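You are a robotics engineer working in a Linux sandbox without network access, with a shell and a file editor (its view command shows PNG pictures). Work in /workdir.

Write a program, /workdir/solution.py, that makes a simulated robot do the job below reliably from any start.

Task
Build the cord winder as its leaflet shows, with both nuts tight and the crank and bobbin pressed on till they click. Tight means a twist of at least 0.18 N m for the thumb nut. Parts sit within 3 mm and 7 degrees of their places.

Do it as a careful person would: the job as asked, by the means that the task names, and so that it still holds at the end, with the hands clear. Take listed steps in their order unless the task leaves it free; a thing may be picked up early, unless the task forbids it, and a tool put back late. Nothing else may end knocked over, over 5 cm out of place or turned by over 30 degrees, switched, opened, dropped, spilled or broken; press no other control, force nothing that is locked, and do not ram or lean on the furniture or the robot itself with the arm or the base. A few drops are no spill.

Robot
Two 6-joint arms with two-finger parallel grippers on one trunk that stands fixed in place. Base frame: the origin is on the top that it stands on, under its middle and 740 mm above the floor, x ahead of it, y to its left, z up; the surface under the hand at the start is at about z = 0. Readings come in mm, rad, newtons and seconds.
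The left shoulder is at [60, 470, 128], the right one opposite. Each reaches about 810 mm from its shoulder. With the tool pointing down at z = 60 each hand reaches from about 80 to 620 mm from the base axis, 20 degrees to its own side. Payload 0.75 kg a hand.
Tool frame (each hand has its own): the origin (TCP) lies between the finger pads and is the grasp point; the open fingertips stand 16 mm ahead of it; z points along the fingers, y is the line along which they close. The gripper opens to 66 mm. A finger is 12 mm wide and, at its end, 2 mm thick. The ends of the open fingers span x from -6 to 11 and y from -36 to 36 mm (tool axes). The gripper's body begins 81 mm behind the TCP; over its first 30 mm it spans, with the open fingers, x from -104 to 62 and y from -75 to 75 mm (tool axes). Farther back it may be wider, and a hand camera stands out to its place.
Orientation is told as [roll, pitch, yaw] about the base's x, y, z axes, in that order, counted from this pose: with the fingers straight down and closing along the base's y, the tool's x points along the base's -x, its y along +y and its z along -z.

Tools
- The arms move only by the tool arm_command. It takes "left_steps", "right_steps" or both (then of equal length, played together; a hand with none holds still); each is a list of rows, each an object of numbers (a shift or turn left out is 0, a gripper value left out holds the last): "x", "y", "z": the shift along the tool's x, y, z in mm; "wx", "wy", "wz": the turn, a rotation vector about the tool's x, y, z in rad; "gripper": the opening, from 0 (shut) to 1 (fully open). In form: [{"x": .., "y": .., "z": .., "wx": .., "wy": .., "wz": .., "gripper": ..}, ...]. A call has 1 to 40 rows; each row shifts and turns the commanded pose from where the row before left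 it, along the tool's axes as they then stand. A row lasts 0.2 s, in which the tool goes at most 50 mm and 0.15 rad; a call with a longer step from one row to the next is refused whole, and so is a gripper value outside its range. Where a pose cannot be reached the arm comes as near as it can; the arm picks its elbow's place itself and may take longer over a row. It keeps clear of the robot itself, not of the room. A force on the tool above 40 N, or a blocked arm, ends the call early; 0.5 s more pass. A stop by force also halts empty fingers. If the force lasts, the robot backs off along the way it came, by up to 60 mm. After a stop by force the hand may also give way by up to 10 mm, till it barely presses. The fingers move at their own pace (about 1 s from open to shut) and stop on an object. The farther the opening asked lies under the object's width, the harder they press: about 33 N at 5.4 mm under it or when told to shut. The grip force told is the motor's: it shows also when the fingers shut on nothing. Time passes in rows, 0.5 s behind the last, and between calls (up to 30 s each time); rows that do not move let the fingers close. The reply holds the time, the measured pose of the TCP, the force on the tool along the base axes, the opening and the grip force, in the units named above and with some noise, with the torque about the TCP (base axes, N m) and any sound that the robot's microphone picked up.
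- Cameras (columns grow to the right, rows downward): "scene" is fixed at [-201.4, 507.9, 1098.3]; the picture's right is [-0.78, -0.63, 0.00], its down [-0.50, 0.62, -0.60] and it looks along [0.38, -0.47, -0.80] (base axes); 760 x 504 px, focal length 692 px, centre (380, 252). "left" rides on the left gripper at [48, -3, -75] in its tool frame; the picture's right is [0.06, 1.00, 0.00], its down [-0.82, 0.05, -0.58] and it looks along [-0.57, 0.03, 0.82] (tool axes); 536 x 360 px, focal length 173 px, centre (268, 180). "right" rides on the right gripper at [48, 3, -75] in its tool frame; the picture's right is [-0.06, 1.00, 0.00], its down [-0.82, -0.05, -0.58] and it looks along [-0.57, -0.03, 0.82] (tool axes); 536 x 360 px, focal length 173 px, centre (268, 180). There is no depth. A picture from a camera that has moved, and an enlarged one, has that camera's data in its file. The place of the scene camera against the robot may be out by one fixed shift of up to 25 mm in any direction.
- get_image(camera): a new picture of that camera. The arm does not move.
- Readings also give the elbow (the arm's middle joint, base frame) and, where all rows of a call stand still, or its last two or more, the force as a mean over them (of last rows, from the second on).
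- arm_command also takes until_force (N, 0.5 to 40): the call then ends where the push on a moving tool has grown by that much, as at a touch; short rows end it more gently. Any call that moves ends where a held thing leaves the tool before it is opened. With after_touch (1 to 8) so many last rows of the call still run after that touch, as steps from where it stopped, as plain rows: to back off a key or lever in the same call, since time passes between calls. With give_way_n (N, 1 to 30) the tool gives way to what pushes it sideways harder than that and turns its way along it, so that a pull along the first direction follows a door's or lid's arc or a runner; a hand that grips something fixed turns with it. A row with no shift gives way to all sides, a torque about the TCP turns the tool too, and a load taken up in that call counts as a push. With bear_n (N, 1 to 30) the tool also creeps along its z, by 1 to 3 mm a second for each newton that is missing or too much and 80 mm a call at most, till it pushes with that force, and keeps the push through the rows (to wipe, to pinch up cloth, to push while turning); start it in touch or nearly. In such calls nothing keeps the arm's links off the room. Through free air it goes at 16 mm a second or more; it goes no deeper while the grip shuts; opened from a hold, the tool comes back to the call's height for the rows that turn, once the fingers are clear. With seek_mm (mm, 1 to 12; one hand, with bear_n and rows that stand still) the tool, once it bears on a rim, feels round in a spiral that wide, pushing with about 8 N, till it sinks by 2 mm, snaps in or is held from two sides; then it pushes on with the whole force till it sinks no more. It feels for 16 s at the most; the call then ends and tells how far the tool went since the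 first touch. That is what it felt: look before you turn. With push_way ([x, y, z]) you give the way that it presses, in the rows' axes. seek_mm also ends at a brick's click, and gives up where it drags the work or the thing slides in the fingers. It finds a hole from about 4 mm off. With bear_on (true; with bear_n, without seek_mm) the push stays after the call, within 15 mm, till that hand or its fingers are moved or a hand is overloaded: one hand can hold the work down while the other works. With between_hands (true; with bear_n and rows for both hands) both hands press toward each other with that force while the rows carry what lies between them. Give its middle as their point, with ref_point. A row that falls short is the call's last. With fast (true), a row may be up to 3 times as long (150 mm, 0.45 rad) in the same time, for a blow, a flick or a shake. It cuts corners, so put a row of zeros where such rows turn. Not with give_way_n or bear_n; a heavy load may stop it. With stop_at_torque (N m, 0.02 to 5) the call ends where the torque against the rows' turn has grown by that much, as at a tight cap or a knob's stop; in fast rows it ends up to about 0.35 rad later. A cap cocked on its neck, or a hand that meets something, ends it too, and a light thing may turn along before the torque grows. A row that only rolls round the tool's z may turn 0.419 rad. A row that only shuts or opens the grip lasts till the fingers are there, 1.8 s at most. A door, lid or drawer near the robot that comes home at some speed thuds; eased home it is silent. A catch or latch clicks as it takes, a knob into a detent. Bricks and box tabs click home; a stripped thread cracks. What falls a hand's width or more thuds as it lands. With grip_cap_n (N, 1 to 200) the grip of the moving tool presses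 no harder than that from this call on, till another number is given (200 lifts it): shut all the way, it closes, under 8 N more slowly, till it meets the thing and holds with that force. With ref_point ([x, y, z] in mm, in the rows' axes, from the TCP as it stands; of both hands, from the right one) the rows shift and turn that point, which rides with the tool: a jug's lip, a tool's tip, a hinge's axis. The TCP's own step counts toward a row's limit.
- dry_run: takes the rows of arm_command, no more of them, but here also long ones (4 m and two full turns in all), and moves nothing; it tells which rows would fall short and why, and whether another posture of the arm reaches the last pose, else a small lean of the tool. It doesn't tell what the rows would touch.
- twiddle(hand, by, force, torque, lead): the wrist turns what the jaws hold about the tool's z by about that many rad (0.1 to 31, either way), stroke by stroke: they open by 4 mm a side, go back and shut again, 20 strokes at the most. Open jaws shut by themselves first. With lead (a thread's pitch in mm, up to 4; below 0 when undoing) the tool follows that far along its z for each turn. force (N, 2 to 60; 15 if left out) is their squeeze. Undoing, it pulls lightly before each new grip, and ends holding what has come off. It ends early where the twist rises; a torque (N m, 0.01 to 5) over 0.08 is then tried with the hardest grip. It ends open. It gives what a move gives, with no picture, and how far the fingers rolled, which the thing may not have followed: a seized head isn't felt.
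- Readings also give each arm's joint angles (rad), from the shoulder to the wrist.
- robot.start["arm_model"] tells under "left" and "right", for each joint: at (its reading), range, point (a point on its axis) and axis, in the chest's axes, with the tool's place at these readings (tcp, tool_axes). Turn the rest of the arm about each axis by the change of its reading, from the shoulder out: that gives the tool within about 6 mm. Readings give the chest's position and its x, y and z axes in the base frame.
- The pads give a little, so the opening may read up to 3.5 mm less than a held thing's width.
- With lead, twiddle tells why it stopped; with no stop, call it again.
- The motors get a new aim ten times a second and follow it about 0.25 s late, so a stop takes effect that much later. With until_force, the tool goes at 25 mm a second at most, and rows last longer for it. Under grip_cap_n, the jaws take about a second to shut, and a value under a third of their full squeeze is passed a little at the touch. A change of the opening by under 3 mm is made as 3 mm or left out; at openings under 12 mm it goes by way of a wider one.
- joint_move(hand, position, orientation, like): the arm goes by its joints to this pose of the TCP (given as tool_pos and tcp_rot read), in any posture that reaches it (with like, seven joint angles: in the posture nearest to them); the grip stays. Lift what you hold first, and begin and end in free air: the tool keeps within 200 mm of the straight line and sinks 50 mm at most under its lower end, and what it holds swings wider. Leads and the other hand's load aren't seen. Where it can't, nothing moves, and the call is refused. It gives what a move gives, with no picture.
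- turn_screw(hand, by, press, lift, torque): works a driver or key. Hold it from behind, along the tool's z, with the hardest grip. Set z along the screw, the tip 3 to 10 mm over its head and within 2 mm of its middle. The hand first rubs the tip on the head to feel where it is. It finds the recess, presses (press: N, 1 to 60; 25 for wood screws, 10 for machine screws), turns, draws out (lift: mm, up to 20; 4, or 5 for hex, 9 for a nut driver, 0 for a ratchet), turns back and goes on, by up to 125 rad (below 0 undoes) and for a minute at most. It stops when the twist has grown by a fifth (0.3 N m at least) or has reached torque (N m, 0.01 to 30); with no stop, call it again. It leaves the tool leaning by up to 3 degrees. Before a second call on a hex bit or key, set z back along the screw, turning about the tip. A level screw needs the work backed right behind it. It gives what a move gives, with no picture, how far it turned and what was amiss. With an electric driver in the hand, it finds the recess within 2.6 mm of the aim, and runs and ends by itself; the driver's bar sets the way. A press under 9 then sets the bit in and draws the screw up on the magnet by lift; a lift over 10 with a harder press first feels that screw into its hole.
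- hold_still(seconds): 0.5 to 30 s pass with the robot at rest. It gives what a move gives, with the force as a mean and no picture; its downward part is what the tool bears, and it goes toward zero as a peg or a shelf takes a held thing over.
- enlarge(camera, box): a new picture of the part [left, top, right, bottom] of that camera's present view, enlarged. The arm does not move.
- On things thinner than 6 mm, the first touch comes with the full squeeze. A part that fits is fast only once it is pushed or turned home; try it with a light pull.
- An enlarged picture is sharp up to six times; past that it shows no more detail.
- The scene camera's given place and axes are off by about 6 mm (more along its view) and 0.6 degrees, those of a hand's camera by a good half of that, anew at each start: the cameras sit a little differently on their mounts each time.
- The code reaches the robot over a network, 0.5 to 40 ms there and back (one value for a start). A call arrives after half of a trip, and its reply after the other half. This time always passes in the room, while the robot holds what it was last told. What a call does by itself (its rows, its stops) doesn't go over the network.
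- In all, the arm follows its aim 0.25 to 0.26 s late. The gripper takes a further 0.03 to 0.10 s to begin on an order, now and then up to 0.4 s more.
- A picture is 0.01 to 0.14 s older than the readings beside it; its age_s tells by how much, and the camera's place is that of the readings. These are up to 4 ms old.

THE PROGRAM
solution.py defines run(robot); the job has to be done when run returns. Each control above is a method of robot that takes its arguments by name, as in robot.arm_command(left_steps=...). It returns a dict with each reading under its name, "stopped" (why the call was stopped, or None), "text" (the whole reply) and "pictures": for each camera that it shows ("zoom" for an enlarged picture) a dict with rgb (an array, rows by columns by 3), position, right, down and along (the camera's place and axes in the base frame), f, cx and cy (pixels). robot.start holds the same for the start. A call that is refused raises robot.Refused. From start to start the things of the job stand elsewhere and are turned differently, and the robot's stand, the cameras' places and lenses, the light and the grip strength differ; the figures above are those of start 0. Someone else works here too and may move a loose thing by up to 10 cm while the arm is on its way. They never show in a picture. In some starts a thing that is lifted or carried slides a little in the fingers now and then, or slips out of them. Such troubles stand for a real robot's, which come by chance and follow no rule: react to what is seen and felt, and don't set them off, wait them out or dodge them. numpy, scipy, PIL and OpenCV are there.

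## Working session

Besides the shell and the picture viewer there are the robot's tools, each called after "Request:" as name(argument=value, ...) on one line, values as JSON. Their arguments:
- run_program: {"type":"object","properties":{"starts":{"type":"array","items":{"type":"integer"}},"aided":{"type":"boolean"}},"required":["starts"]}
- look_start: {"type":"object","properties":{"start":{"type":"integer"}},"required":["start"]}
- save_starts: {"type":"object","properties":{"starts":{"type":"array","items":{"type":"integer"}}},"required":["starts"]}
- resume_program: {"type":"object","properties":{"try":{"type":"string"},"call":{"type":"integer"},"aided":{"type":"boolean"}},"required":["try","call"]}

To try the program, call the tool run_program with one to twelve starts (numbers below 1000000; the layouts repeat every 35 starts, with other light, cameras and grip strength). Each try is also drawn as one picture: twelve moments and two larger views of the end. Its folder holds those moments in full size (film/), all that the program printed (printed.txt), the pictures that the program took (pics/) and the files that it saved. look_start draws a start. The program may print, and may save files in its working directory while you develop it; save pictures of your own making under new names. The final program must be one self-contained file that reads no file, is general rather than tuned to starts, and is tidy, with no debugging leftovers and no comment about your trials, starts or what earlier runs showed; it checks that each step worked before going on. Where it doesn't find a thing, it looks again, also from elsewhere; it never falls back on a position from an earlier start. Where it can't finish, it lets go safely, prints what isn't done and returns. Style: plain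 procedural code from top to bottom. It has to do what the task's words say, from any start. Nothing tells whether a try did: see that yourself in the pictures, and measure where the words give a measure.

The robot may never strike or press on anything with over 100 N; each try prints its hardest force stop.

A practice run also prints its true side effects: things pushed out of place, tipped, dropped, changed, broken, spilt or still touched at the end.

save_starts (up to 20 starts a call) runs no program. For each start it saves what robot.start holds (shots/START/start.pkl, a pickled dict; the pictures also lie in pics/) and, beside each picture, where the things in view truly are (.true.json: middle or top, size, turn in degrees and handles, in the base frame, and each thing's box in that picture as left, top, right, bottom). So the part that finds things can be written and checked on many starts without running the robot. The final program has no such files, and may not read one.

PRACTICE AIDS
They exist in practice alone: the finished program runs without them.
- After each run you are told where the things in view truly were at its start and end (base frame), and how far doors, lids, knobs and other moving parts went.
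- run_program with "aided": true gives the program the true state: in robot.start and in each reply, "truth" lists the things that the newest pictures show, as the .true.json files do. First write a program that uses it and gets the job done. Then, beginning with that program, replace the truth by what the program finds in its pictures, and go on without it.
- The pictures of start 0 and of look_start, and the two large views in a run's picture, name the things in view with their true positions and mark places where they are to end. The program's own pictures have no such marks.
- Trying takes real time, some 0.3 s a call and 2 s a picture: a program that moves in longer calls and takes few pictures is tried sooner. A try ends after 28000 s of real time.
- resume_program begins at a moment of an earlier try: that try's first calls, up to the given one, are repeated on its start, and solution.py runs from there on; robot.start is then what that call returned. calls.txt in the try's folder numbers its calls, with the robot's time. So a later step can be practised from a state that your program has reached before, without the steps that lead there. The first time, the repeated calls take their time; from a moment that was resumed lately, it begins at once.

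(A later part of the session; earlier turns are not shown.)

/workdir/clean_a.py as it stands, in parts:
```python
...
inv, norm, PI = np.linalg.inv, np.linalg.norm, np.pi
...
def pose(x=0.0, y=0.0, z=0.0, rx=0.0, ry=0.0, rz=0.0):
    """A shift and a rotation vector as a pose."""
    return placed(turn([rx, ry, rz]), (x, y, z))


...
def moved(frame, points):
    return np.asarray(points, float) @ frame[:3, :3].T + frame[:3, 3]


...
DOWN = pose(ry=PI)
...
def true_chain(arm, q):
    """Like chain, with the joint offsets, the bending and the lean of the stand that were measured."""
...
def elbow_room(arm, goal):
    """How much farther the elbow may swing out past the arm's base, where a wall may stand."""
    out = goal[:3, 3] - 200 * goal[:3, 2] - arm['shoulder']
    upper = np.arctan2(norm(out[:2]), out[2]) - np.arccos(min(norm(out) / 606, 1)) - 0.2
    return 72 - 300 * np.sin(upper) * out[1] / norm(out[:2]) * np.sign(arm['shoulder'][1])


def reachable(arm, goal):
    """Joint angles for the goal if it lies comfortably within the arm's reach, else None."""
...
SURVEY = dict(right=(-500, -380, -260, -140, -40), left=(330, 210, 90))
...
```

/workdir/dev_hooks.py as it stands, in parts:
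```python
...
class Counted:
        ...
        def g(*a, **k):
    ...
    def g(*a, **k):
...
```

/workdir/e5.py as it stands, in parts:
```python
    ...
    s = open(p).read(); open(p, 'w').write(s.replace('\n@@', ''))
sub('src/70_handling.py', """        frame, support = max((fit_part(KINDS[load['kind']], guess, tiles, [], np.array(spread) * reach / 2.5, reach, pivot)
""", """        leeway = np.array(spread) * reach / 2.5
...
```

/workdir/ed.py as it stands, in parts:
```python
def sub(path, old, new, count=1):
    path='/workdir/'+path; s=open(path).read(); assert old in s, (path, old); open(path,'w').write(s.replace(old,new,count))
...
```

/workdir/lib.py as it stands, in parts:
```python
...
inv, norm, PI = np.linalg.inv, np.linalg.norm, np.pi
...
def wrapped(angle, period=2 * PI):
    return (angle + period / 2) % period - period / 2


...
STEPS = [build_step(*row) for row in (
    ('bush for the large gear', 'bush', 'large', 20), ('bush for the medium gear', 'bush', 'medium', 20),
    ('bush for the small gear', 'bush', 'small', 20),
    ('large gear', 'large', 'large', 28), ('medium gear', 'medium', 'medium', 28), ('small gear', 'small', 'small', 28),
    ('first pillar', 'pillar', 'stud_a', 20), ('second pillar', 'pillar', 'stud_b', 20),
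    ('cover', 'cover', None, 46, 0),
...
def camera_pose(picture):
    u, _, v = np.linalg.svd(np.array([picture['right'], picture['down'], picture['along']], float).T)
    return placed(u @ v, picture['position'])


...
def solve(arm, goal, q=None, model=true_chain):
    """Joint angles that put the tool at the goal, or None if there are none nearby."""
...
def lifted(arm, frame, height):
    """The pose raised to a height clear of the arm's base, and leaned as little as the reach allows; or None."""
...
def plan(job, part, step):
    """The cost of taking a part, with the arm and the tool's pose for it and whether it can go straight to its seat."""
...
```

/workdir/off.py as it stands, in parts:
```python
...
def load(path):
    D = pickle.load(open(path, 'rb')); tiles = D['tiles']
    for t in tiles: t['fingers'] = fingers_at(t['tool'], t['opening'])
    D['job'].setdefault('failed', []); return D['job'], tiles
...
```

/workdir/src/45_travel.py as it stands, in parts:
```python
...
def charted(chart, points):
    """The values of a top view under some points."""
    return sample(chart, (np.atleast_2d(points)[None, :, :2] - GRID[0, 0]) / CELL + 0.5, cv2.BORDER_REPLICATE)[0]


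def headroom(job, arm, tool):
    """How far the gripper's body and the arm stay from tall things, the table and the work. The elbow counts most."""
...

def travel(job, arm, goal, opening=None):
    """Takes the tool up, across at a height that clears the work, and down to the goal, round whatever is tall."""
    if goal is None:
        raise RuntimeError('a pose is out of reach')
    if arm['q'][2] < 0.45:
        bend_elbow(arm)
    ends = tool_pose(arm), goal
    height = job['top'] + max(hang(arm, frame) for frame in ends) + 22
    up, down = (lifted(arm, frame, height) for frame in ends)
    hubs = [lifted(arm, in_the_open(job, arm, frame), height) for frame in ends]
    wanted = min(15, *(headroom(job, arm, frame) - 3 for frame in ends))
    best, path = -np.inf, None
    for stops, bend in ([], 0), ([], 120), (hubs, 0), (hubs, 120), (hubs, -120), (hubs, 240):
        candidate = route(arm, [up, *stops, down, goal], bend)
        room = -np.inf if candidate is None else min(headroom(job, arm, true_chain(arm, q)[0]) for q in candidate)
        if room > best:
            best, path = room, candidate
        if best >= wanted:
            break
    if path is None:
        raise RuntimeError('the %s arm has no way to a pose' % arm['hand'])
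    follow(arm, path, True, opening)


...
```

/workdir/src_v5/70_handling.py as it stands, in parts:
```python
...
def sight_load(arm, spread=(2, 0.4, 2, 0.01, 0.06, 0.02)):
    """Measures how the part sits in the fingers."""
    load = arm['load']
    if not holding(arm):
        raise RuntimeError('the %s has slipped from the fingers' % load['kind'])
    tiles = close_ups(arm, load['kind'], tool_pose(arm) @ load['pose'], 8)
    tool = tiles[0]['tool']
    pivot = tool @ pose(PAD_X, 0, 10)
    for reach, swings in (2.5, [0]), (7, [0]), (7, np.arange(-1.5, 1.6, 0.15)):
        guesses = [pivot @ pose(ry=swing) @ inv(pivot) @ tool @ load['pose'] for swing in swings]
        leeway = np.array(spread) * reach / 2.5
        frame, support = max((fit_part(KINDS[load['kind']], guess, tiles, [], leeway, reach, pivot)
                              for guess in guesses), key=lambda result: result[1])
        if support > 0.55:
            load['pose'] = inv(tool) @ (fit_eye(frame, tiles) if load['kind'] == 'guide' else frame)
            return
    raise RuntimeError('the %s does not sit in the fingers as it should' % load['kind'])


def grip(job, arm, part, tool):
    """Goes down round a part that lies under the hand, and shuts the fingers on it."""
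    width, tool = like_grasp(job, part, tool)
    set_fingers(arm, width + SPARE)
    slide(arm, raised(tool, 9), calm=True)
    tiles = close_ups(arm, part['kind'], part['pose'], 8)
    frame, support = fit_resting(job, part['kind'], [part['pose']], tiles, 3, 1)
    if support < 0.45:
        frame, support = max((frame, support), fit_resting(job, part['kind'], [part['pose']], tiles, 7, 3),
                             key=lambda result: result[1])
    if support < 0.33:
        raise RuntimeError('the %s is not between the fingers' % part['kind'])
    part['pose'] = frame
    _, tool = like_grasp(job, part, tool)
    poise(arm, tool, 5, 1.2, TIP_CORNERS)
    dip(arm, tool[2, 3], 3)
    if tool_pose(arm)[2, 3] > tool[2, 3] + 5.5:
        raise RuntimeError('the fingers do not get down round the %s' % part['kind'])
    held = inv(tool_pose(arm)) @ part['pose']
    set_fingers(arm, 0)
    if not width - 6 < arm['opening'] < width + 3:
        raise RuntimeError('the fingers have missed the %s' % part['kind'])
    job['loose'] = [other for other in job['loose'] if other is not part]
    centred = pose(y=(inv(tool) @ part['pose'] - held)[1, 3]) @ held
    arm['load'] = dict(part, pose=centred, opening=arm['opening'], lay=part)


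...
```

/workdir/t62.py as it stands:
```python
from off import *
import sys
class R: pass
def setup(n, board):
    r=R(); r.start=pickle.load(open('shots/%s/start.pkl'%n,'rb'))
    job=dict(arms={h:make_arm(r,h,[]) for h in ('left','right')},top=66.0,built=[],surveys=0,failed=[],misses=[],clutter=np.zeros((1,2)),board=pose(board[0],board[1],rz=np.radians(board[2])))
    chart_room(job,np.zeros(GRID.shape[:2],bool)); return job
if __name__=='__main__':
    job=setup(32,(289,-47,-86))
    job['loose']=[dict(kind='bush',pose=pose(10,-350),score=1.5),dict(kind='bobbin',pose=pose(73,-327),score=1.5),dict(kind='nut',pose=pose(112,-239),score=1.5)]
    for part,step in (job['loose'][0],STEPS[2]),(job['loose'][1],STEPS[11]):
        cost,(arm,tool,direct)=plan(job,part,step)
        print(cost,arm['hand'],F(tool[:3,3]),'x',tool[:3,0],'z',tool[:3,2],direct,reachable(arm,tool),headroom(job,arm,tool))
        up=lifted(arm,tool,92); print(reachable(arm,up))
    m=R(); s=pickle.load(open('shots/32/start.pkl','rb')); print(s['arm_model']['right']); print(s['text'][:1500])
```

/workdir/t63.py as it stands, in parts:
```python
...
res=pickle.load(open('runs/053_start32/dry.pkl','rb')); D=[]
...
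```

```bash
cd /workdir; cut -c1-330 $(ls -d runs/*_start32 | tail -1)/log.txt
```

```text
137/152 cal [0.7 0.4 0.5 0.3 0.5 0.3 0.3 0.5 0.6 0.3 0.4 0.4] mounts 0.84 0.83
137/152 stock 67s crank[141.0 -6.0]1.68* large[93.5 158.0]1.66 spool[196.8 -298.9]1.63 cover[428.1 -135.7]1.61 nut[111.9 -238.7]1.60 nut[341.6 -452.3]1.60 bobbin[76.0 -326.7]1.59 pillar[282.8 -374.1]1.52 small[330.1 238.1]1.50 medium[140.3 -153.7]1.50 pillar[364.1 -288.8]1.47 guide[406.7 215.2]1.42 bush[391.0 -327.5]1.36 bush[28
137/152 ready [285.8 -44.6 0.0 0.0 0.0 -85.7]
137/152 checkpoint 137
137/152 choose bush for the small gear [10.8 -349.8 3.8] score 1.28 right lean 29 direct 2s
140/189  find ('[0.9 -0.8 0.9]', 'sup 0.61 score 1.43')
145/198   poise miss 0.85 calls 1
148/201   dip left -0.1 calls 3 force [0.5 -1.7 2.5] off [-0.8 1.2 
149/202   shut to 16.7 force 32.7
153/207   load sup 0.70 d [0.4 -0.3 -0.1 -0.2 -0.1 0.1] held [-0.3 -0.3 19.4] open 16.7
156/216   load sup 0.72 d [0.0 0.0 0.1 0.4 -0.2 -0.0] held [-0.2 -0.3 19.3] open 16.7
161/224   poise miss 1.69 calls 1
164/227   dip left 1.7 calls 3 force [-0.7 -3.8 8.9] off [0.3 -2.3
168/233  set down [178.2 -64.6 0.0]
168/233 choose bobbin [76.0 -326.7 16.5] score 1.59 right lean 29 relay 0s
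171/243  find ('[-0.7 -0.2 1.1]', 'sup 0.61 score 1.54')
176/251   poise miss 0.49 calls 1
178/253   dip left 0.3 calls 2 force [-1.1 -1.4 1.6] off [-1.2 0.5 
179/254   shut to 36.5 force 33.1
183/259   load sup 0.59 d [0.4 0.1 0.3 -0.5 -0.3 -0.8] held [-11.4 -0.3 35.2] open 36.5
186/267   load sup 0.63 d [-0.1 -0.1 -0.2 -0.1 0.4 -0.2] held [-11.4 -0.4 35.5] open 36.5
191/276   poise miss 0.83 calls 1
194/278   dip left 2.6 calls 3 force [-2.8 -0.9 10.6] off [-1.1 -0.1 
198/284  set down [415.2 -444.2 0.0]
200/292    >> arm_command right hand out of reach, approached as far as the arm can: row 6 (row 6: the arm would meet the robot's body; short by 9.0 mm and 0.0 rad)
```

```bash
cd /workdir && python3 - <<'E'
from ed import *
sub('src/45_travel.py','''def travel(job, arm, goal, opening=None):
''','''def spare_room(job, arm, path):
    """The least room along a path beyond what is wanted. Close to a cramped end, less is wanted."""
    tools = [true_chain(arm, q)[0] for q in path]
    spots, rooms = np.array([tool[:2, 3] for tool in tools]), np.array([headroom(job, arm, tool) for tool in tools])
    wanted = np.min([rooms[end] - 3 + norm(spots - spots[end], axis=1) / 4 for end in (0, -1)], axis=0)
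    return (rooms - np.minimum(wanted, 15)).min()


def travel(job, arm, goal, opening=None):
''')
sub('src/45_travel.py','''    wanted = min(15, *(headroom(job, arm, frame) - 3 for frame in ends))
''','')
sub('src/45_travel.py','''min(headroom(job, arm, true_chain(arm, q)[0]) for q in candidate)
''','''spare_room(job, arm, candidate)
''')
sub('src/45_travel.py','if best >= wanted:','if best >= 0:')
E
./build.sh; python3 t63.py | sed -n '4,21p'; cp clean_a.py lib_a.py
cat > t64.py <<'E'
import sys, pickle, importlib, numpy as np, time
from multiprocessing import Pool
import cv2; cv2.setNumThreads(1)
def one(mod):
    m=importlib.import_module(mod); out=[]
    for path in 'runs/054_start32/ck_137.pkl','runs/047_start21/ck_143.pkl','runs/047_start23/ck_131.pkl':
        job=pickle.load(open(path,'rb'))['job']; job.setdefault('failed',[])
        rng=np.random.default_rng(1); res={}
        def fol(arm,p,*a): res['p']=p
        m.follow=fol
        for hand in 'right','left':
            arm=job['arms'][hand]; side=np.sign(arm['shoulder'][1])
            poses=[m.pose(280,0.85*arm['shoulder'][1],200,rz=-0.3*side)@m.DOWN]
            for x,shift,facing in m.VANTAGES: poses.append(m.pose(x,m.SURVEY[hand][0]-side*shift,200,rz=-side*facing)@m.DOWN)
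            spots=[p['pose'][:3,3] for p in job['loose']]+[m.moved(job['board'],(x,0,0)) for x in (-118,0,110)]
            for k in range(40):
                pair=[]
                while len(pair)<2:
                    if rng.random()<0.3: g=poses[rng.integers(len(poses))]
                    else:
                        s=spots[rng.integers(len(spots))]; g=m.pose(s[0],s[1],100,rz=rng.uniform(-3.14,3.14))@m.DOWN@m.pose(ry=rng.choice([0,0,.35,-.35,.5,-.5]))
                    q=m.reachable(arm,g)
                    o=(g[:3,3]-arm['shoulder'])*(1,1,0); r=np.linalg.norm(o)
                    if q is not None and r-127-52*abs(o@g[:3,1]/r)>15 and m.charted(job['room'],m.moved(g,m.BODY)).min()>-5: pair.append((g,q))
                arm['q']=pair[0][1]; t=time.process_time()
                try:
                    m.travel(job,arm,pair[1][0]); T=[m.true_chain(arm,q)[0] for q in res['p']]
                    br=lambda g:(lambda o:np.linalg.norm(o)-127-52*abs(o@g[:3,1]/np.linalg.norm(o)))((g[:3,3]-arm['shoulder'])*(1,1,0))
                    out.append([len(T),min(m.elbow_room(arm,t) for t in T),min(br(t) for t in T),min(m.charted(job['room'],m.moved(t,m.BODY)).min() for t in T),time.process_time()-t])
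                except RuntimeError: out.append([np.nan]*5)
    return np.array(out)
if __name__=='__main__':
    np.set_printoptions(precision=1,suppress=True,linewidth=200)
    for mod,o in zip(('lib_a','lib'),Pool(2).map(one,('lib_a','lib'))):
        print(mod,'fails',np.isnan(o[:,0]).sum(),'mean',np.nanmean(o,0))
        for c in 1,2,3: print('   ',np.sort(o[:,c])[:12])
E
ls runs/047_start2[13]/ck_1??.pkl; time python3 t64.py
```

```text
33 tool [47.2 -363.5 114.4] r 107.41490510934163 across -0.9578652233799234 q [ 2.48 -0.39  2.56 -0.39  1.63 -0.36] headroom -69.39408650641438 elbow -2.55502177500685
[[  47.2 -363.5  114.4  107.4   -2.6  -69.4    2.5   -0.4]
 [  43.1 -329.4  114.4  141.7    5.3  -35.1    2.4   -0.3]
 [  37.6 -284.1  114.4  187.4   27.3   10.6    2.3   -0.2]
 [  32.4 -265.3  114.4  206.7   40.1   30.1    2.2   -0.1]
 [  21.  -243.   114.4  230.4   58.1   54.4    2.2   -0. ]
 [  62.2 -254.8  119.1  215.3   32.7   37.9    2.1   -0.1]
 [ 112.5 -270.6  125.5  206.3    2.3  -23.2    1.8   -0.2]
 [ 157.5 -286.4  131.8  208.   -15.9  -77.6    1.6   -0.3]]
32 tool [7.1 -343.0 97.0] r 137.6073871405896 across 0.46392397952668213 q [ 1.77 -0.18  2.37  0.13  1.56  0.26] headroom -13.516659794797878 elbow 12.922112435485303
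[[   7.1 -343.    97.   137.6   12.9  -13.5    1.8   -0.2]
 [  -3.1 -318.4  102.2  164.2   34.3   13.1    1.8   -0.1]
 [  -4.5 -299.5  104.   182.3   50.2   32.7    1.8   -0.1]
 [   3.9 -256.7  104.   220.6   86.1   48.3    1.7    0.1]
 [  19.8 -249.8  105.7  223.9   86.9   41.6    1.7    0.1]
 [  72.1 -264.8  112.6  205.6   59.2   58.8    1.5   -0. ]
 [ 119.4 -279.8  119.4  199.3   42.3   62.4    1.3   -0.1]
 [ 161.9 -294.8  126.3  202.7   36.    54.9    1.1   -0.1]]
runs/047_start21/ck_143.pkl
runs/047_start21/ck_194.pkl
runs/047_start23/ck_131.pkl
runs/047_start23/ck_175.pkl
lib_a fails 0 mean [ 20.4  44.9 117.5  39.2   0.1]
    [12.  15.1 15.5 15.6 15.9 16.4 17.1 17.2 17.4 17.6 17.8 19.1]
    [20.5 33.6 33.6 33.6 33.6 33.6 33.6 33.6 33.6 33.6 33.7 33.7]
    [-8.6 -3.7 -3.7 -3.  -1.4 -1.1 -0.4  1.6  3.4  4.2  5.4  5.9]
lib fails 0 mean [ 20.5  44.9 117.4  39.3   0.1]
    [15.1 15.5 15.6 15.9 16.4 17.1 17.2 17.4 17.8 18.3 19.1 20. ]
    [20.5 33.6 33.6 33.6 33.6 33.6 33.6 33.6 33.6 33.6 33.7 33.7]
    [-3.7 -3.7 -3.  -1.4 -1.1 -0.4  1.6  3.4  4.2  5.4  5.9  6.3]
real	0m24.832s
user	0m47.603s
sys	0m1.313s
```

```bash
cd /workdir && cat > t65.py <<'E'
from t62 import *
import lib, json
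job=setup(33,(248,-60,-90)); arm=job['arms']['right']
old=lib.route
def rt(arm,stops,bend):
    p=old(arm,stops,bend); print(len(stops),bend,None if p is None else '%.0f elbow %.0f'%(spare_room(job,arm,p),min(elbow_room(arm,true_chain(arm,q)[0]) for q in p[3:])), [s is None for s in stops]); return p
lib.route=rt; lib.follow=lambda *a:None
tool=camera_pose(json.load(open('runs/051_start33/pics/518_zoom.json')))@inv(arm['mount'])
job['loose']=[dict(kind='bush',pose=pose(10,-350),score=1.5)]
t2=lifted(arm,plan(job,job['loose'][0],STEPS[2])[1][1],92)
for t in tool,t2:
    q=solve(arm,t); q[5]=wrapped(q[5]); arm['q']=q
    for g in pose(310,-500,rz=PI/2),pose(280,-400,rz=0.3),pose(270,-440,rz=PI/2):
        print('goal',g[:2,3]); travel(job,arm,lifted(arm,g@DOWN,200))
E
python3 t65.py
```

```text
goal [ 310. -500.]
3 0 -221 elbow -79 [False, False, False]
3 120 -155 elbow -56 [False, False, False]
5 0 -163 elbow -59 [False, False, False, False, False]
5 120 -93 elbow -33 [False, False, False, False, False]
5 -120 -253 elbow -92 [False, False, False, False, False]
5 240 -53 elbow -19 [False, False, False, False, False]
goal [ 280. -400.]
3 0 -163 elbow -59 [False, False, False]
3 120 -111 elbow -40 [False, False, False]
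5 0 -140 elbow -51 [False, False, False, False, False]
5 120 -70 elbow -25 [False, False, False, False, False]
5 -120 -221 elbow -80 [False, False, False, False, False]
5 240 -35 elbow -13 [False, False, False, False, False]
goal [ 270. -440.]
3 0 -202 elbow -73 [False, False, False]
3 120 -135 elbow -49 [False, False, False]
5 0 -164 elbow -60 [False, False, False, False, False]
5 120 -91 elbow -32 [False, False, False, False, False]
5 -120 -255 elbow -93 [False, False, False, False, False]
5 240 -49 elbow -18 [False, False, False, False, False]
goal [ 310. -500.]
3 0 -290 elbow -82 [False, False, False]
3 120 -210 elbow -55 [False, False, False]
5 0 -176 elbow -44 [False, False, False, False, False]
5 120 -68 elbow -8 [False, False, False, False, False]
5 -120 -306 elbow -87 [False, False, False, False, False]
5 240 7 elbow 17 [False, False, False, False, False]
goal [ 280. -400.]
3 0 -244 elbow -66 [False, False, False]
3 120 -168 elbow -41 [False, False, False]
5 0 -164 elbow -40 [False, False, False, False, False]
5 120 -53 elbow -3 [False, False, False, False, False]
5 -120 -282 elbow -79 [False, False, False, False, False]
5 240 7 elbow 24 [False, False, False, False, False]
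goal [ 270. -440.]
3 0 -279 elbow -78 [False, False, False]
3 120 -194 elbow -50 [False, False, False]
5 0 -184 elbow -46 [False, False, False, False, False]
5 120 -71 elbow -9 [False, False, False, False, False]
5 -120 -313 elbow -89 [False, False, False, False, False]
5 240 7 elbow 18 [False, False, False, False, False]
```

```bash
cd /workdir && python3 - <<'E'
from ed import *
sub('src/45_travel.py','(hubs, -120), (hubs, 240):','(hubs, -120), (hubs, 240), (hubs, 360):')
sub('src/70_handling.py',"'the %s has slipped from the fingers' % load['kind']","'the part has slipped from the fingers'")
sub('src/70_handling.py',"'the %s does not sit in the fingers as it should' % load['kind']","'the part does not sit in the fingers as it should'")
sub('src/70_handling.py',"'the %s is not between the fingers' % part['kind']","'the part is not between the fingers'")
sub('src/70_handling.py',"'the fingers do not get down round the %s' % part['kind']","'the fingers do not get down round the part'")
sub('src/70_handling.py',"'the fingers have missed the %s' % part['kind']","'the fingers have missed the part'")
E
./build.sh; awk 'length>120' solution.py; python3 t65.py | grep "360\|goal"; cp solution.py clean_b.py; diff clean_a.py clean_b.py | grep -c '^>'
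```

```text
goal [ 310. -500.]
5 360 -34 elbow -12 [False, False, False, False, False]
goal [ 280. -400.]
5 360 -21 elbow -7 [False, False, False, False, False]
goal [ 270. -440.]
5 360 -31 elbow -11 [False, False, False, False, False]
goal [ 310. -500.]
goal [ 280. -400.]
goal [ 270. -440.]
50
```

Request:
run_program(starts=[67,68,55,57,66])

```text
start 67: the program ran to its end; ended at 2021 s after 1422 calls; force stops 0; side effects: none; picture: runs/055_start67/film.png
truly, at the start (base frame, mm): winder base middle [289.0, -47.0, 33.0], turned -86.0 degrees; white bush middle [10.0, -350.0, 4.0], turned 24.0 degrees; white bush middle [287.0, -247.0, 4.0], turned 7.0 degrees; white bush middle [389.0, -331.0, 4.0], turned 27.0 degrees; large gear middle [97.0, 159.0, 27.0], turned -118.0 degrees; medium gear middle [142.0, -155.0, 9.0], turned 79.0 degrees; small gear middle [332.0, 236.0, 28.0], turned -175.0 degrees; black pillar middle [363.0, -292.0, 13.0], turned -28.0 degrees; black pillar middle [280.0, -377.0, 13.0], turned 105.0 degrees; gear cover middle [429.0, -140.0, 15.0], turned -104.0 degrees; cord spool middle [196.0, -301.0, 25.0], turned 122.0 degrees; cord guide middle [408.0, 212.0, 28.0], turned -13.0 degrees; thumb nut middle [112.0, -239.0, 7.0], turned -23.0 degrees; thumb nut middle [337.0, -455.0, 7.0], turned -45.0 degrees; crank middle [145.0, -7.0, 10.0], turned 68.0 degrees; empty bobbin middle [73.0, -327.0, 15.0], turned 30.0 degrees
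truly, at the end (base frame, mm): winder base middle [285.0, -47.0, 33.0], turned -87.0 degrees; white bush middle [282.0, 16.0, 24.0], turned -108.0 degrees; white bush middle [285.0, -42.0, 24.0], turned 27.0 degrees; large gear middle [282.0, 16.0, 55.0], turned 154.0 degrees; medium gear middle [285.0, -42.0, 37.0], turned 67.0 degrees; small gear middle [287.0, -78.0, 56.0], turned -48.0 degrees; black pillar middle [279.0, 71.0, 33.0], turned 31.0 degrees; black pillar middle [289.0, -119.0, 33.0], turned 16.0 degrees; gear cover middle [284.0, -24.0, 49.0], turned -87.0 degrees; cord spool middle [324.0, -155.0, 45.0], turned 37.0 degrees; cord guide middle [253.0, -159.0, 48.0], turned -87.0 degrees; thumb nut middle [289.0, -119.0, 58.0], turned 15.0 degrees; thumb nut middle [279.0, 71.0, 58.0], turned 11.0 degrees; crank middle [283.0, -2.0, 88.0], turned -87.0 degrees; empty bobbin middle [287.0, -78.0, 70.0], turned -59.0 degrees; pink peg bar middle [286.0, 374.0, 13.0], turned -92.0 degrees
bush for the large gear: in place
bush for the medium gear: in place
bush for the small gear: in place
large gear: in place
medium gear: in place
small gear: in place
first pillar: in place
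second pillar: in place
cover: in place
first thumb nut: tight at 0.28 N m
first thumb nut: in place
second thumb nut: tight at 0.29 N m
second thumb nut: in place
bobbin: in place
crank: in place
cord guide: in place
cord spool: in place
The cord winder is built.

start 68: the program ran to its end; ended at 1897 s after 1427 calls; force stops 0; side effects: none; picture: runs/055_start68/film.png
truly, at the start (base frame, mm): winder base middle [248.0, -60.0, 33.0], turned -90.0 degrees; white bush middle [283.0, -291.0, 4.0], turned -175.0 degrees; white bush middle [40.0, -222.0, 4.0], turned 36.0 degrees; white bush middle [392.0, -402.0, 4.0], turned -72.0 degrees; large gear middle [129.0, 167.0, 27.0], turned 118.0 degrees; medium gear middle [247.0, 190.0, 9.0], turned -66.0 degrees; small gear middle [146.0, -50.0, 28.0], turned -171.0 degrees; black pillar middle [102.0, -164.0, 13.0], turned 67.0 degrees; gear cover middle [368.0, -50.0, 15.0], turned -94.0 degrees; cord spool middle [399.0, -340.0, 25.0], turned -99.0 degrees; cord guide middle [432.0, 213.0, 28.0], turned -61.0 degrees; thumb nut middle [401.0, -206.0, 7.0], turned -23.0 degrees; thumb nut middle [164.0, -326.0, 7.0], turned -120.0 degrees; crank middle [412.0, 140.0, 10.0], turned -107.0 degrees; empty bobbin middle [198.0, -389.0, 15.0], turned -77.0 degrees; stud rail middle [404.0, 508.0, 9.0], turned 2.0 degrees
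truly, at the end (base frame, mm): winder base middle [244.0, -60.0, 33.0], turned -91.0 degrees; large gear middle [246.0, 3.0, 55.0], turned 14.0 degrees; medium gear middle [245.0, -54.0, 37.0], turned -90.0 degrees; small gear middle [244.0, -91.0, 56.0], turned -164.0 degrees; black pillar middle [243.0, -132.0, 33.0], turned 73.0 degrees; black pillar middle [247.0, 58.0, 33.0], turned 169.0 degrees; gear cover middle [245.0, -37.0, 49.0], turned -91.0 degrees; cord spool middle [277.0, -170.0, 45.0], turned 167.0 degrees; cord guide middle [204.0, -169.0, 48.0], turned -88.0 degrees; thumb nut middle [246.0, 58.0, 58.0], turned -99.0 degrees; thumb nut middle [243.0, -132.0, 58.0], turned 118.0 degrees; crank middle [245.0, -16.0, 88.0], turned -91.0 degrees; empty bobbin middle [244.0, -91.0, 70.0], turned -109.0 degrees; pink peg bar middle [286.0, 374.0, 13.0], turned -92.0 degrees; yellow peg bar middle [336.0, 378.0, 13.0], turned 91.0 degrees; teal peg bar middle [186.0, 374.0, 13.0], turned -89.0 degrees
bush for the large gear: in place
bush for the medium gear: in place
bush for the small gear: in place
large gear: in place
medium gear: in place
small gear: in place
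first pillar: in place
second pillar: in place
cover: in place
first thumb nut: tight at 0.30 N m
first thumb nut: in place
second thumb nut: tight at 0.29 N m
second thumb nut: in place
bobbin: in place
crank: in place
cord guide: the cord guide does not sit in its place
cord guide: in place
cord spool: in place
The cord winder is built.

start 55: the program ran to its end; ended at 1602 s after 1216 calls; force stops 0; side effects: none; picture: runs/055_start55/film.png
truly, at the start (base frame, mm): winder base middle [272.0, -90.0, 33.0], turned 90.0 degrees; white bush middle [429.0, -234.0, 4.0], turned 42.0 degrees; white bush middle [239.0, -422.0, 4.0], turned 10.0 degrees; white bush middle [353.0, -379.0, 4.0], turned 33.0 degrees; large gear middle [228.0, 181.0, 27.0], turned 26.0 degrees; medium gear middle [95.0, 0.0, 9.0], turned -87.0 degrees; small gear middle [134.0, 226.0, 28.0], turned -158.0 degrees; black pillar middle [230.0, -359.0, 13.0], turned 83.0 degrees; black pillar middle [176.0, -51.0, 13.0], turned -171.0 degrees; gear cover middle [403.0, -22.0, 15.0], turned -78.0 degrees; cord spool middle [46.0, -189.0, 25.0], turned -28.0 degrees; cord guide middle [272.0, -288.0, 28.0], turned 176.0 degrees; thumb nut middle [128.0, -82.0, 7.0], turned 133.0 degrees; thumb nut middle [421.0, -285.0, 7.0], turned -170.0 degrees; crank middle [364.0, 255.0, 10.0], turned 104.0 degrees; empty bobbin middle [209.0, -274.0, 15.0], turned -163.0 degrees
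truly, at the end (base frame, mm): winder base middle [269.0, -90.0, 33.0], turned 90.0 degrees; white bush middle [269.0, -95.0, 24.0], turned -71.0 degrees; large gear middle [270.0, -153.0, 55.0], turned 136.0 degrees; medium gear middle [269.0, -96.0, 37.0], turned -141.0 degrees; small gear middle [269.0, -59.0, 56.0], turned 128.0 degrees; black pillar middle [269.0, -18.0, 33.0], turned -156.0 degrees; black pillar middle [270.0, -208.0, 33.0], turned 25.0 degrees; gear cover middle [269.0, -113.0, 49.0], turned 90.0 degrees; cord spool middle [235.0, 20.0, 45.0], turned -161.0 degrees; cord guide middle [307.0, 20.0, 48.0], turned 90.0 degrees; thumb nut middle [270.0, -208.0, 58.0], turned 57.0 degrees; thumb nut middle [269.0, -18.0, 58.0], turned 138.0 degrees; crank middle [269.0, -135.0, 88.0], turned 90.0 degrees; empty bobbin middle [269.0, -59.0, 70.0], turned -72.0 degrees; pink peg bar middle [286.0, 374.0, 13.0], turned -92.0 degrees; pink peg bar middle [236.0, 378.0, 13.0], turned -87.0 degrees
bush for the large gear: in place
bush for the medium gear: in place
bush for the small gear: in place
large gear: in place
medium gear: in place
small gear: in place
first pillar: in place
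second pillar: in place
cover: in place
first thumb nut: tight at 0.29 N m
first thumb nut: in place
second thumb nut: tight at 0.36 N m
second thumb nut: in place
bobbin: in place
crank: in place
cord guide: in place
cord spool: in place
The cord winder is built.

start 57: the program ran to its end; ended at 2001 s after 1493 calls; force stops 0; side effects: none; picture: runs/055_start57/film.png
truly, at the start (base frame, mm): winder base middle [268.0, -70.0, 33.0], turned -90.0 degrees; white bush middle [444.0, -284.0, 4.0], turned -85.0 degrees; white bush middle [183.0, -300.0, 4.0], turned -76.0 degrees; white bush middle [115.0, -52.0, 4.0], turned 148.0 degrees; large gear middle [123.0, 64.0, 27.0], turned -170.0 degrees; medium gear middle [101.0, -112.0, 9.0], turned 112.0 degrees; small gear middle [290.0, 198.0, 28.0], turned 91.0 degrees; black pillar middle [323.0, -250.0, 13.0], turned -27.0 degrees; black pillar middle [363.0, -242.0, 13.0], turned 18.0 degrees; gear cover middle [401.0, -73.0, 15.0], turned -86.0 degrees; cord spool middle [106.0, -186.0, 25.0], turned 28.0 degrees; cord guide middle [220.0, 226.0, 28.0], turned -157.0 degrees; thumb nut middle [314.0, -312.0, 7.0], turned 16.0 degrees; thumb nut middle [192.0, -385.0, 7.0], turned 146.0 degrees; crank middle [373.0, 125.0, 10.0], turned 107.0 degrees; empty bobbin middle [399.0, -426.0, 15.0], turned 28.0 degrees
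truly, at the end (base frame, mm): winder base middle [266.0, -70.0, 33.0], turned -91.0 degrees; large gear middle [267.0, -7.0, 55.0], turned -46.0 degrees; medium gear middle [266.0, -64.0, 37.0], turned -142.0 degrees; small gear middle [265.0, -101.0, 56.0], turned -56.0 degrees; black pillar middle [265.0, -141.0, 33.0], turned 0.0 degrees; black pillar middle [268.0, 48.0, 33.0], turned 10.0 degrees; gear cover middle [266.0, -47.0, 49.0], turned -91.0 degrees; cord spool middle [298.0, -180.0, 45.0], turned 41.0 degrees; cord guide middle [226.0, -179.0, 48.0], turned 89.0 degrees; thumb nut middle [268.0, 48.0, 58.0], turned 11.0 degrees; thumb nut middle [265.0, -142.0, 58.0], turned 13.0 degrees; crank middle [266.0, -25.0, 88.0], turned -91.0 degrees; empty bobbin middle [265.0, -101.0, 70.0], turned -64.0 degrees; pink peg bar middle [286.0, 374.0, 13.0], turned -92.0 degrees; yellow peg bar middle [336.0, 378.0, 13.0], turned 91.0 degrees; teal peg bar middle [386.0, 374.0, 13.0], turned -87.0 degrees
bush for the large gear: in place
bush for the medium gear: in place
bush for the small gear: in place
large gear: in place
medium gear: no medium gear is found where a hand can get at it
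medium gear: in place
small gear: in place
first pillar: in place
second pillar: in place
cover: in place
first thumb nut: tight at 0.34 N m
first thumb nut: in place
second thumb nut: tight at 0.29 N m
second thumb nut: in place
bobbin: in place
crank: in place
cord guide: in place
cord spool: in place
The cord winder is built.

start 66: the program ran to its end; ended at 1934 s after 1402 calls; force stops 0; side effects: none; picture: runs/055_start66/film.png
truly, at the start (base frame, mm): winder base middle [285.0, -68.0, 33.0], turned -94.0 degrees; white bush middle [379.0, -355.0, 4.0], turned 31.0 degrees; white bush middle [173.0, -75.0, 4.0], turned 0.0 degrees; white bush middle [123.0, -15.0, 4.0], turned 46.0 degrees; large gear middle [6.0, 104.0, 27.0], turned -95.0 degrees; medium gear middle [388.0, 197.0, 9.0], turned -34.0 degrees; small gear middle [195.0, 132.0, 28.0], turned -72.0 degrees; black pillar middle [183.0, -286.0, 13.0], turned 149.0 degrees; black pillar middle [126.0, -57.0, 13.0], turned -134.0 degrees; gear cover middle [435.0, -45.0, 15.0], turned -85.0 degrees; cord spool middle [432.0, -204.0, 25.0], turned -119.0 degrees; cord guide middle [91.0, 116.0, 28.0], turned 91.0 degrees; thumb nut middle [255.0, -291.0, 7.0], turned 19.0 degrees; thumb nut middle [427.0, -356.0, 7.0], turned -157.0 degrees; crank middle [306.0, 221.0, 10.0], turned -71.0 degrees; empty bobbin middle [196.0, -355.0, 15.0], turned -12.0 degrees
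truly, at the end (base frame, mm): winder base middle [284.0, -67.0, 33.0], turned -94.0 degrees; white bush middle [288.0, -4.0, 24.0], turned -168.0 degrees; white bush middle [284.0, -62.0, 24.0], turned 11.0 degrees; large gear middle [288.0, -4.0, 55.0], turned -155.0 degrees; medium gear middle [284.0, -62.0, 37.0], turned -93.0 degrees; small gear middle [281.0, -98.0, 56.0], turned -58.0 degrees; black pillar middle [279.0, -139.0, 33.0], turned 179.0 degrees; black pillar middle [292.0, 50.0, 33.0], turned 132.0 degrees; gear cover middle [285.0, -44.0, 49.0], turned -94.0 degrees; cord spool middle [310.0, -179.0, 45.0], turned 147.0 degrees; cord guide middle [238.0, -174.0, 48.0], turned 86.0 degrees; thumb nut middle [278.0, -139.0, 58.0], turned -5.0 degrees; thumb nut middle [292.0, 51.0, 58.0], turned 143.0 degrees; crank middle [287.0, -22.0, 88.0], turned -94.0 degrees; empty bobbin middle [281.0, -98.0, 70.0], turned -105.0 degrees; pink peg bar middle [286.0, 374.0, 13.0], turned -92.0 degrees
bush for the large gear: in place
bush for the medium gear: in place
bush for the small gear: in place
large gear: in place
medium gear: in place
small gear: in place
first pillar: in place
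second pillar: the part is not between the fingers
second pillar: in place
cover: in place
first thumb nut: tight at 0.28 N m
first thumb nut: in place
second thumb nut: tight at 0.29 N m
second thumb nut: in place
bobbin: in place
crank: in place
cord guide: in place
cord spool: in place
The cord winder is built.
```

Request:
run_program(starts=[75,80,85,88,78])

```text
start 75: the program ran to its end; ended at 2002 s after 1441 calls; force stops 0; side effects: none; picture: runs/056_start75/film.png
truly, at the start (base frame, mm): winder base middle [341.0, -52.0, 33.0], turned -89.0 degrees; white bush middle [522.0, -429.0, 4.0], turned -178.0 degrees; white bush middle [125.0, -229.0, 4.0], turned 34.0 degrees; white bush middle [455.0, -295.0, 4.0], turned -169.0 degrees; large gear middle [191.0, 114.0, 27.0], turned 138.0 degrees; medium gear middle [532.0, 216.0, 9.0], turned 30.0 degrees; small gear middle [308.0, 222.0, 28.0], turned -43.0 degrees; black pillar middle [238.0, -311.0, 13.0], turned 4.0 degrees; black pillar middle [426.0, -367.0, 13.0], turned -146.0 degrees; gear cover middle [452.0, -27.0, 15.0], turned -90.0 degrees; cord spool middle [298.0, -274.0, 25.0], turned -94.0 degrees; cord guide middle [161.0, -68.0, 28.0], turned -166.0 degrees; thumb nut middle [144.0, -278.0, 7.0], turned 31.0 degrees; thumb nut middle [218.0, -65.0, 7.0], turned 149.0 degrees; crank middle [409.0, 234.0, 10.0], turned 68.0 degrees; empty bobbin middle [378.0, -264.0, 15.0], turned -50.0 degrees
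truly, at the end (base frame, mm): winder base middle [337.0, -51.0, 33.0], turned -89.0 degrees; white bush middle [337.0, -46.0, 24.0], turned -148.0 degrees; white bush middle [338.0, -83.0, 24.0], turned -49.0 degrees; large gear middle [336.0, 11.0, 55.0], turned -74.0 degrees; medium gear middle [337.0, -46.0, 37.0], turned -63.0 degrees; small gear middle [337.0, -82.0, 56.0], turned -17.0 degrees; black pillar middle [335.0, 66.0, 33.0], turned -89.0 degrees; gear cover middle [336.0, -28.0, 49.0], turned -89.0 degrees; cord spool middle [372.0, -161.0, 45.0], turned 176.0 degrees; cord guide middle [300.0, -162.0, 48.0], turned 91.0 degrees; thumb nut middle [338.0, -123.0, 58.0], turned 145.0 degrees; thumb nut middle [335.0, 67.0, 58.0], turned 70.0 degrees; crank middle [336.0, -7.0, 88.0], turned -89.0 degrees; empty bobbin middle [337.0, -82.0, 70.0], turned -138.0 degrees; pink peg bar middle [286.0, 378.0, 13.0], turned -87.0 degrees; teal peg bar middle [236.0, 374.0, 13.0], turned -89.0 degrees
bush for the large gear: the part is not between the fingers
bush for the large gear: in place
bush for the medium gear: in place
bush for the small gear: in place
large gear: in place
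medium gear: in place
small gear: in place
first pillar: in place
second pillar: in place
cover: in place
first thumb nut: tight at 0.30 N m
first thumb nut: in place
second thumb nut: tight at 0.30 N m
second thumb nut: in place
bobbin: in place
crank: in place
cord guide: in place
cord spool: in place
The cord winder is built.

start 80: the program ran to its end; ended at 2071 s after 1506 calls; force stops 0; side effects: none; picture: runs/056_start80/film.png
truly, at the start (base frame, mm): winder base middle [340.0, -159.0, 33.0], turned -92.0 degrees; white bush middle [274.0, -391.0, 4.0], turned -97.0 degrees; white bush middle [139.0, -109.0, 4.0], turned 70.0 degrees; white bush middle [230.0, -257.0, 4.0], turned 69.0 degrees; large gear middle [146.0, -30.0, 27.0], turned 5.0 degrees; medium gear middle [329.0, 152.0, 9.0], turned -2.0 degrees; small gear middle [260.0, 133.0, 28.0], turned 51.0 degrees; black pillar middle [473.0, -238.0, 13.0], turned 154.0 degrees; black pillar middle [202.0, -140.0, 13.0], turned 131.0 degrees; gear cover middle [456.0, -88.0, 15.0], turned -91.0 degrees; cord spool middle [532.0, -381.0, 25.0], turned -9.0 degrees; cord guide middle [322.0, 231.0, 28.0], turned -173.0 degrees; thumb nut middle [306.0, -335.0, 7.0], turned 28.0 degrees; thumb nut middle [122.0, -349.0, 7.0], turned 118.0 degrees; crank middle [119.0, 109.0, 10.0], turned -137.0 degrees; empty bobbin middle [382.0, -372.0, 15.0], turned 40.0 degrees
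truly, at the end (base frame, mm): winder base middle [336.0, -159.0, 33.0], turned -92.0 degrees; large gear middle [338.0, -95.0, 55.0], turned -17.0 degrees; medium gear middle [337.0, -153.0, 37.0], turned 37.0 degrees; small gear middle [335.0, -190.0, 56.0], turned 53.0 degrees; black pillar middle [334.0, -231.0, 33.0], turned 61.0 degrees; black pillar middle [340.0, -40.0, 33.0], turned -14.0 degrees; gear cover middle [337.0, -135.0, 49.0], turned -92.0 degrees; cord spool middle [367.0, -269.0, 45.0], turned -100.0 degrees; cord guide middle [295.0, -267.0, 48.0], turned -92.0 degrees; thumb nut middle [340.0, -41.0, 58.0], turned 53.0 degrees; thumb nut middle [334.0, -231.0, 58.0], turned -149.0 degrees; crank middle [338.0, -114.0, 88.0], turned -92.0 degrees; empty bobbin middle [335.0, -190.0, 70.0], turned -52.0 degrees; pink peg bar middle [286.0, 328.0, 13.0], turned -87.0 degrees; teal peg bar middle [236.0, 324.0, 13.0], turned -89.0 degrees; pink peg bar middle [336.0, 324.0, 13.0], turned -92.0 degrees
bush for the large gear: in place
bush for the medium gear: in place
bush for the small gear: the part is not between the fingers
bush for the small gear: in place
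large gear: in place
medium gear: in place
small gear: in place
first pillar: in place
second pillar: in place
cover: in place
first thumb nut: tight at 0.30 N m
first thumb nut: in place
second thumb nut: tight at 0.29 N m
second thumb nut: in place
bobbin: in place
crank: in place
cord guide: in place
cord spool: in place
The cord winder is built.

start 85: the program ran to its end; ended at 1930 s after 1438 calls; force stops 0; side effects: none; picture: runs/056_start85/film.png
truly, at the start (base frame, mm): winder base middle [321.0, -130.0, 33.0], turned -90.0 degrees; white bush middle [406.0, -107.0, 4.0], turned -95.0 degrees; white bush middle [223.0, -305.0, 4.0], turned -165.0 degrees; white bush middle [378.0, -319.0, 4.0], turned 62.0 degrees; large gear middle [153.0, -106.0, 27.0], turned 65.0 degrees; medium gear middle [446.0, 98.0, 9.0], turned 26.0 degrees; small gear middle [372.0, 89.0, 28.0], turned -41.0 degrees; black pillar middle [576.0, -430.0, 13.0], turned -130.0 degrees; black pillar middle [308.0, -316.0, 13.0], turned -179.0 degrees; gear cover middle [461.0, -112.0, 15.0], turned -89.0 degrees; cord spool middle [406.0, -504.0, 25.0], turned 134.0 degrees; cord guide middle [235.0, 76.0, 28.0], turned 157.0 degrees; thumb nut middle [317.0, -448.0, 7.0], turned 139.0 degrees; thumb nut middle [237.0, -463.0, 7.0], turned -155.0 degrees; crank middle [186.0, 128.0, 10.0], turned -97.0 degrees; empty bobbin middle [478.0, -325.0, 15.0], turned 59.0 degrees
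truly, at the end (base frame, mm): winder base middle [315.0, -128.0, 33.0], turned -90.0 degrees; large gear middle [315.0, -65.0, 55.0], turned -29.0 degrees; medium gear middle [315.0, -123.0, 37.0], turned -167.0 degrees; small gear middle [315.0, -159.0, 56.0], turned 162.0 degrees; black pillar middle [315.0, -200.0, 33.0], turned -123.0 degrees; black pillar middle [315.0, -10.0, 33.0], turned 60.0 degrees; gear cover middle [315.0, -105.0, 49.0], turned -90.0 degrees; cord spool middle [349.0, -238.0, 45.0], turned 135.0 degrees; cord guide middle [277.0, -238.0, 48.0], turned -90.0 degrees; thumb nut middle [315.0, -10.0, 58.0], turned -156.0 degrees; thumb nut middle [315.0, -200.0, 58.0], turned 94.0 degrees; crank middle [315.0, -83.0, 88.0], turned -90.0 degrees; empty bobbin middle [315.0, -159.0, 70.0], turned -30.0 degrees; pink peg bar middle [336.0, 324.0, 13.0], turned -92.0 degrees; yellow peg bar middle [386.0, 328.0, 13.0], turned 91.0 degrees; loom board middle [329.0, 550.0, 15.0], turned -90.0 degrees
bush for the large gear: in place
bush for the medium gear: in place
bush for the small gear: in place
large gear: in place
medium gear: in place
small gear: in place
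first pillar: in place
second pillar: in place
cover: in place
first thumb nut: tight at 0.28 N m
first thumb nut: in place
second thumb nut: tight at 0.28 N m
second thumb nut: in place
bobbin: in place
crank: the right arm was stopped in row 9 (right hand): the held thing left the tool; the commanded pose is now the measured one
crank: in place
cord guide: in place
cord spool: in place
The cord winder is built.

start 88: the program ran to its end; ended at 1704 s after 1270 calls; force stops 0; side effects: none; picture: runs/056_start88/film.png
truly, at the start (base frame, mm): winder base middle [321.0, -130.0, 33.0], turned -90.0 degrees; white bush middle [296.0, -423.0, 4.0], turned -129.0 degrees; white bush middle [257.0, -348.0, 4.0], turned 141.0 degrees; white bush middle [61.0, -223.0, 4.0], turned -155.0 degrees; large gear middle [200.0, -74.0, 27.0], turned 88.0 degrees; medium gear middle [84.0, -7.0, 9.0], turned 95.0 degrees; small gear middle [403.0, 149.0, 28.0], turned -70.0 degrees; black pillar middle [82.0, -290.0, 13.0], turned -88.0 degrees; black pillar middle [425.0, -38.0, 13.0], turned 72.0 degrees; gear cover middle [480.0, -121.0, 15.0], turned -90.0 degrees; cord spool middle [180.0, -163.0, 25.0], turned 138.0 degrees; cord guide middle [508.0, 182.0, 28.0], turned -115.0 degrees; thumb nut middle [549.0, -440.0, 7.0], turned -89.0 degrees; thumb nut middle [353.0, -459.0, 7.0], turned -135.0 degrees; crank middle [402.0, 59.0, 10.0], turned -175.0 degrees; empty bobbin middle [322.0, -359.0, 15.0], turned -44.0 degrees
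truly, at the end (base frame, mm): winder base middle [318.0, -132.0, 33.0], turned -90.0 degrees; large gear middle [317.0, -69.0, 55.0], turned -15.0 degrees; medium gear middle [318.0, -126.0, 37.0], turned -166.0 degrees; small gear middle [318.0, -163.0, 56.0], turned -52.0 degrees; black pillar middle [317.0, -14.0, 33.0], turned 83.0 degrees; gear cover middle [318.0, -108.0, 49.0], turned -89.0 degrees; cord spool middle [353.0, -241.0, 45.0], turned 49.0 degrees; cord guide middle [281.0, -242.0, 48.0], turned -90.0 degrees; thumb nut middle [317.0, -14.0, 58.0], turned -28.0 degrees; thumb nut middle [318.0, -204.0, 58.0], turned 112.0 degrees; crank middle [318.0, -87.0, 88.0], turned -90.0 degrees; empty bobbin middle [318.0, -163.0, 70.0], turned -135.0 degrees; pink peg bar middle [286.0, 328.0, 13.0], turned -87.0 degrees; teal peg bar middle [236.0, 324.0, 13.0], turned -89.0 degrees; pink peg bar middle [336.0, 324.0, 13.0], turned -92.0 degrees; yellow peg bar middle [386.0, 328.0, 13.0], turned 91.0 degrees
bush for the large gear: in place
bush for the medium gear: in place
bush for the small gear: in place
large gear: in place
medium gear: in place
small gear: in place
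first pillar: in place
second pillar: in place
cover: in place
first thumb nut: tight at 0.30 N m
first thumb nut: in place
second thumb nut: tight at 0.30 N m
second thumb nut: in place
bobbin: in place
crank: in place
cord guide: in place
cord spool: in place
The cord winder is built.

start 78: the program ran to its end; ended at 1833 s after 1335 calls; force stops 0; side effects: none; picture: runs/056_start78/film.png
truly, at the start (base frame, mm): winder base middle [308.0, -103.0, 33.0], turned -90.0 degrees; white bush middle [186.0, -32.0, 4.0], turned 141.0 degrees; white bush middle [458.0, -267.0, 4.0], turned 146.0 degrees; white bush middle [126.0, -87.0, 4.0], turned -136.0 degrees; large gear middle [87.0, 106.0, 27.0], turned 140.0 degrees; medium gear middle [388.0, 248.0, 9.0], turned 122.0 degrees; small gear middle [368.0, 78.0, 28.0], turned 23.0 degrees; black pillar middle [174.0, -143.0, 13.0], turned 156.0 degrees; black pillar middle [141.0, -283.0, 13.0], turned -9.0 degrees; gear cover middle [437.0, -105.0, 15.0], turned -86.0 degrees; cord spool middle [341.0, -329.0, 25.0], turned 141.0 degrees; cord guide middle [184.0, 58.0, 28.0], turned -175.0 degrees; thumb nut middle [114.0, -346.0, 7.0], turned 32.0 degrees; thumb nut middle [203.0, -340.0, 7.0], turned 106.0 degrees; crank middle [205.0, 158.0, 10.0], turned 118.0 degrees; empty bobbin middle [321.0, -430.0, 15.0], turned 117.0 degrees
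truly, at the end (base frame, mm): winder base middle [305.0, -102.0, 33.0], turned -90.0 degrees; large gear middle [306.0, -39.0, 55.0], turned -166.0 degrees; medium gear middle [305.0, -96.0, 37.0], turned 67.0 degrees; small gear middle [305.0, -133.0, 56.0], turned 46.0 degrees; black pillar middle [304.0, -174.0, 33.0], turned 154.0 degrees; black pillar middle [306.0, 16.0, 33.0], turned 171.0 degrees; gear cover middle [306.0, -78.0, 49.0], turned -91.0 degrees; cord spool middle [338.0, -212.0, 45.0], turned 48.0 degrees; cord guide middle [266.0, -212.0, 48.0], turned 90.0 degrees; thumb nut middle [305.0, -174.0, 58.0], turned 157.0 degrees; thumb nut middle [306.0, 16.0, 58.0], turned 6.0 degrees; crank middle [305.0, -57.0, 88.0], turned -91.0 degrees; empty bobbin middle [305.0, -133.0, 70.0], turned 27.0 degrees; pink peg bar middle [236.0, 378.0, 13.0], turned -87.0 degrees; pink peg bar middle [286.0, 374.0, 13.0], turned -92.0 degrees; yellow peg bar middle [336.0, 378.0, 13.0], turned 91.0 degrees
bush for the large gear: in place
bush for the medium gear: in place
bush for the small gear: in place
large gear: in place
medium gear: in place
small gear: in place
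first pillar: in place
second pillar: in place
cover: in place
first thumb nut: tight at 0.27 N m
first thumb nut: in place
second thumb nut: tight at 0.27 N m
second thumb nut: in place
bobbin: in place
crank: in place
cord guide: in place
cord spool: in place
The cord winder is built.
```

```bash
cd /workdir && cmp solution.py clean_b.py && echo same && python -m py_compile solution.py && echo compiles && wc -l solution.py && ls runs | tail -12 && grep -n -i -E "open\(|pickle|truth|imwrite|\.save\(" solution.py | head
```

```text
same
compiles
2197 solution.py
053_start32
054_start32
055_start55
055_start57
055_start66
055_start67
055_start68
056_start75
056_start78
056_start80
056_start85
056_start88
907:def in_the_open(job, arm, frame):
965:    hubs = [lifted(arm, in_the_open(job, arm, frame), height) for frame in ends]
```

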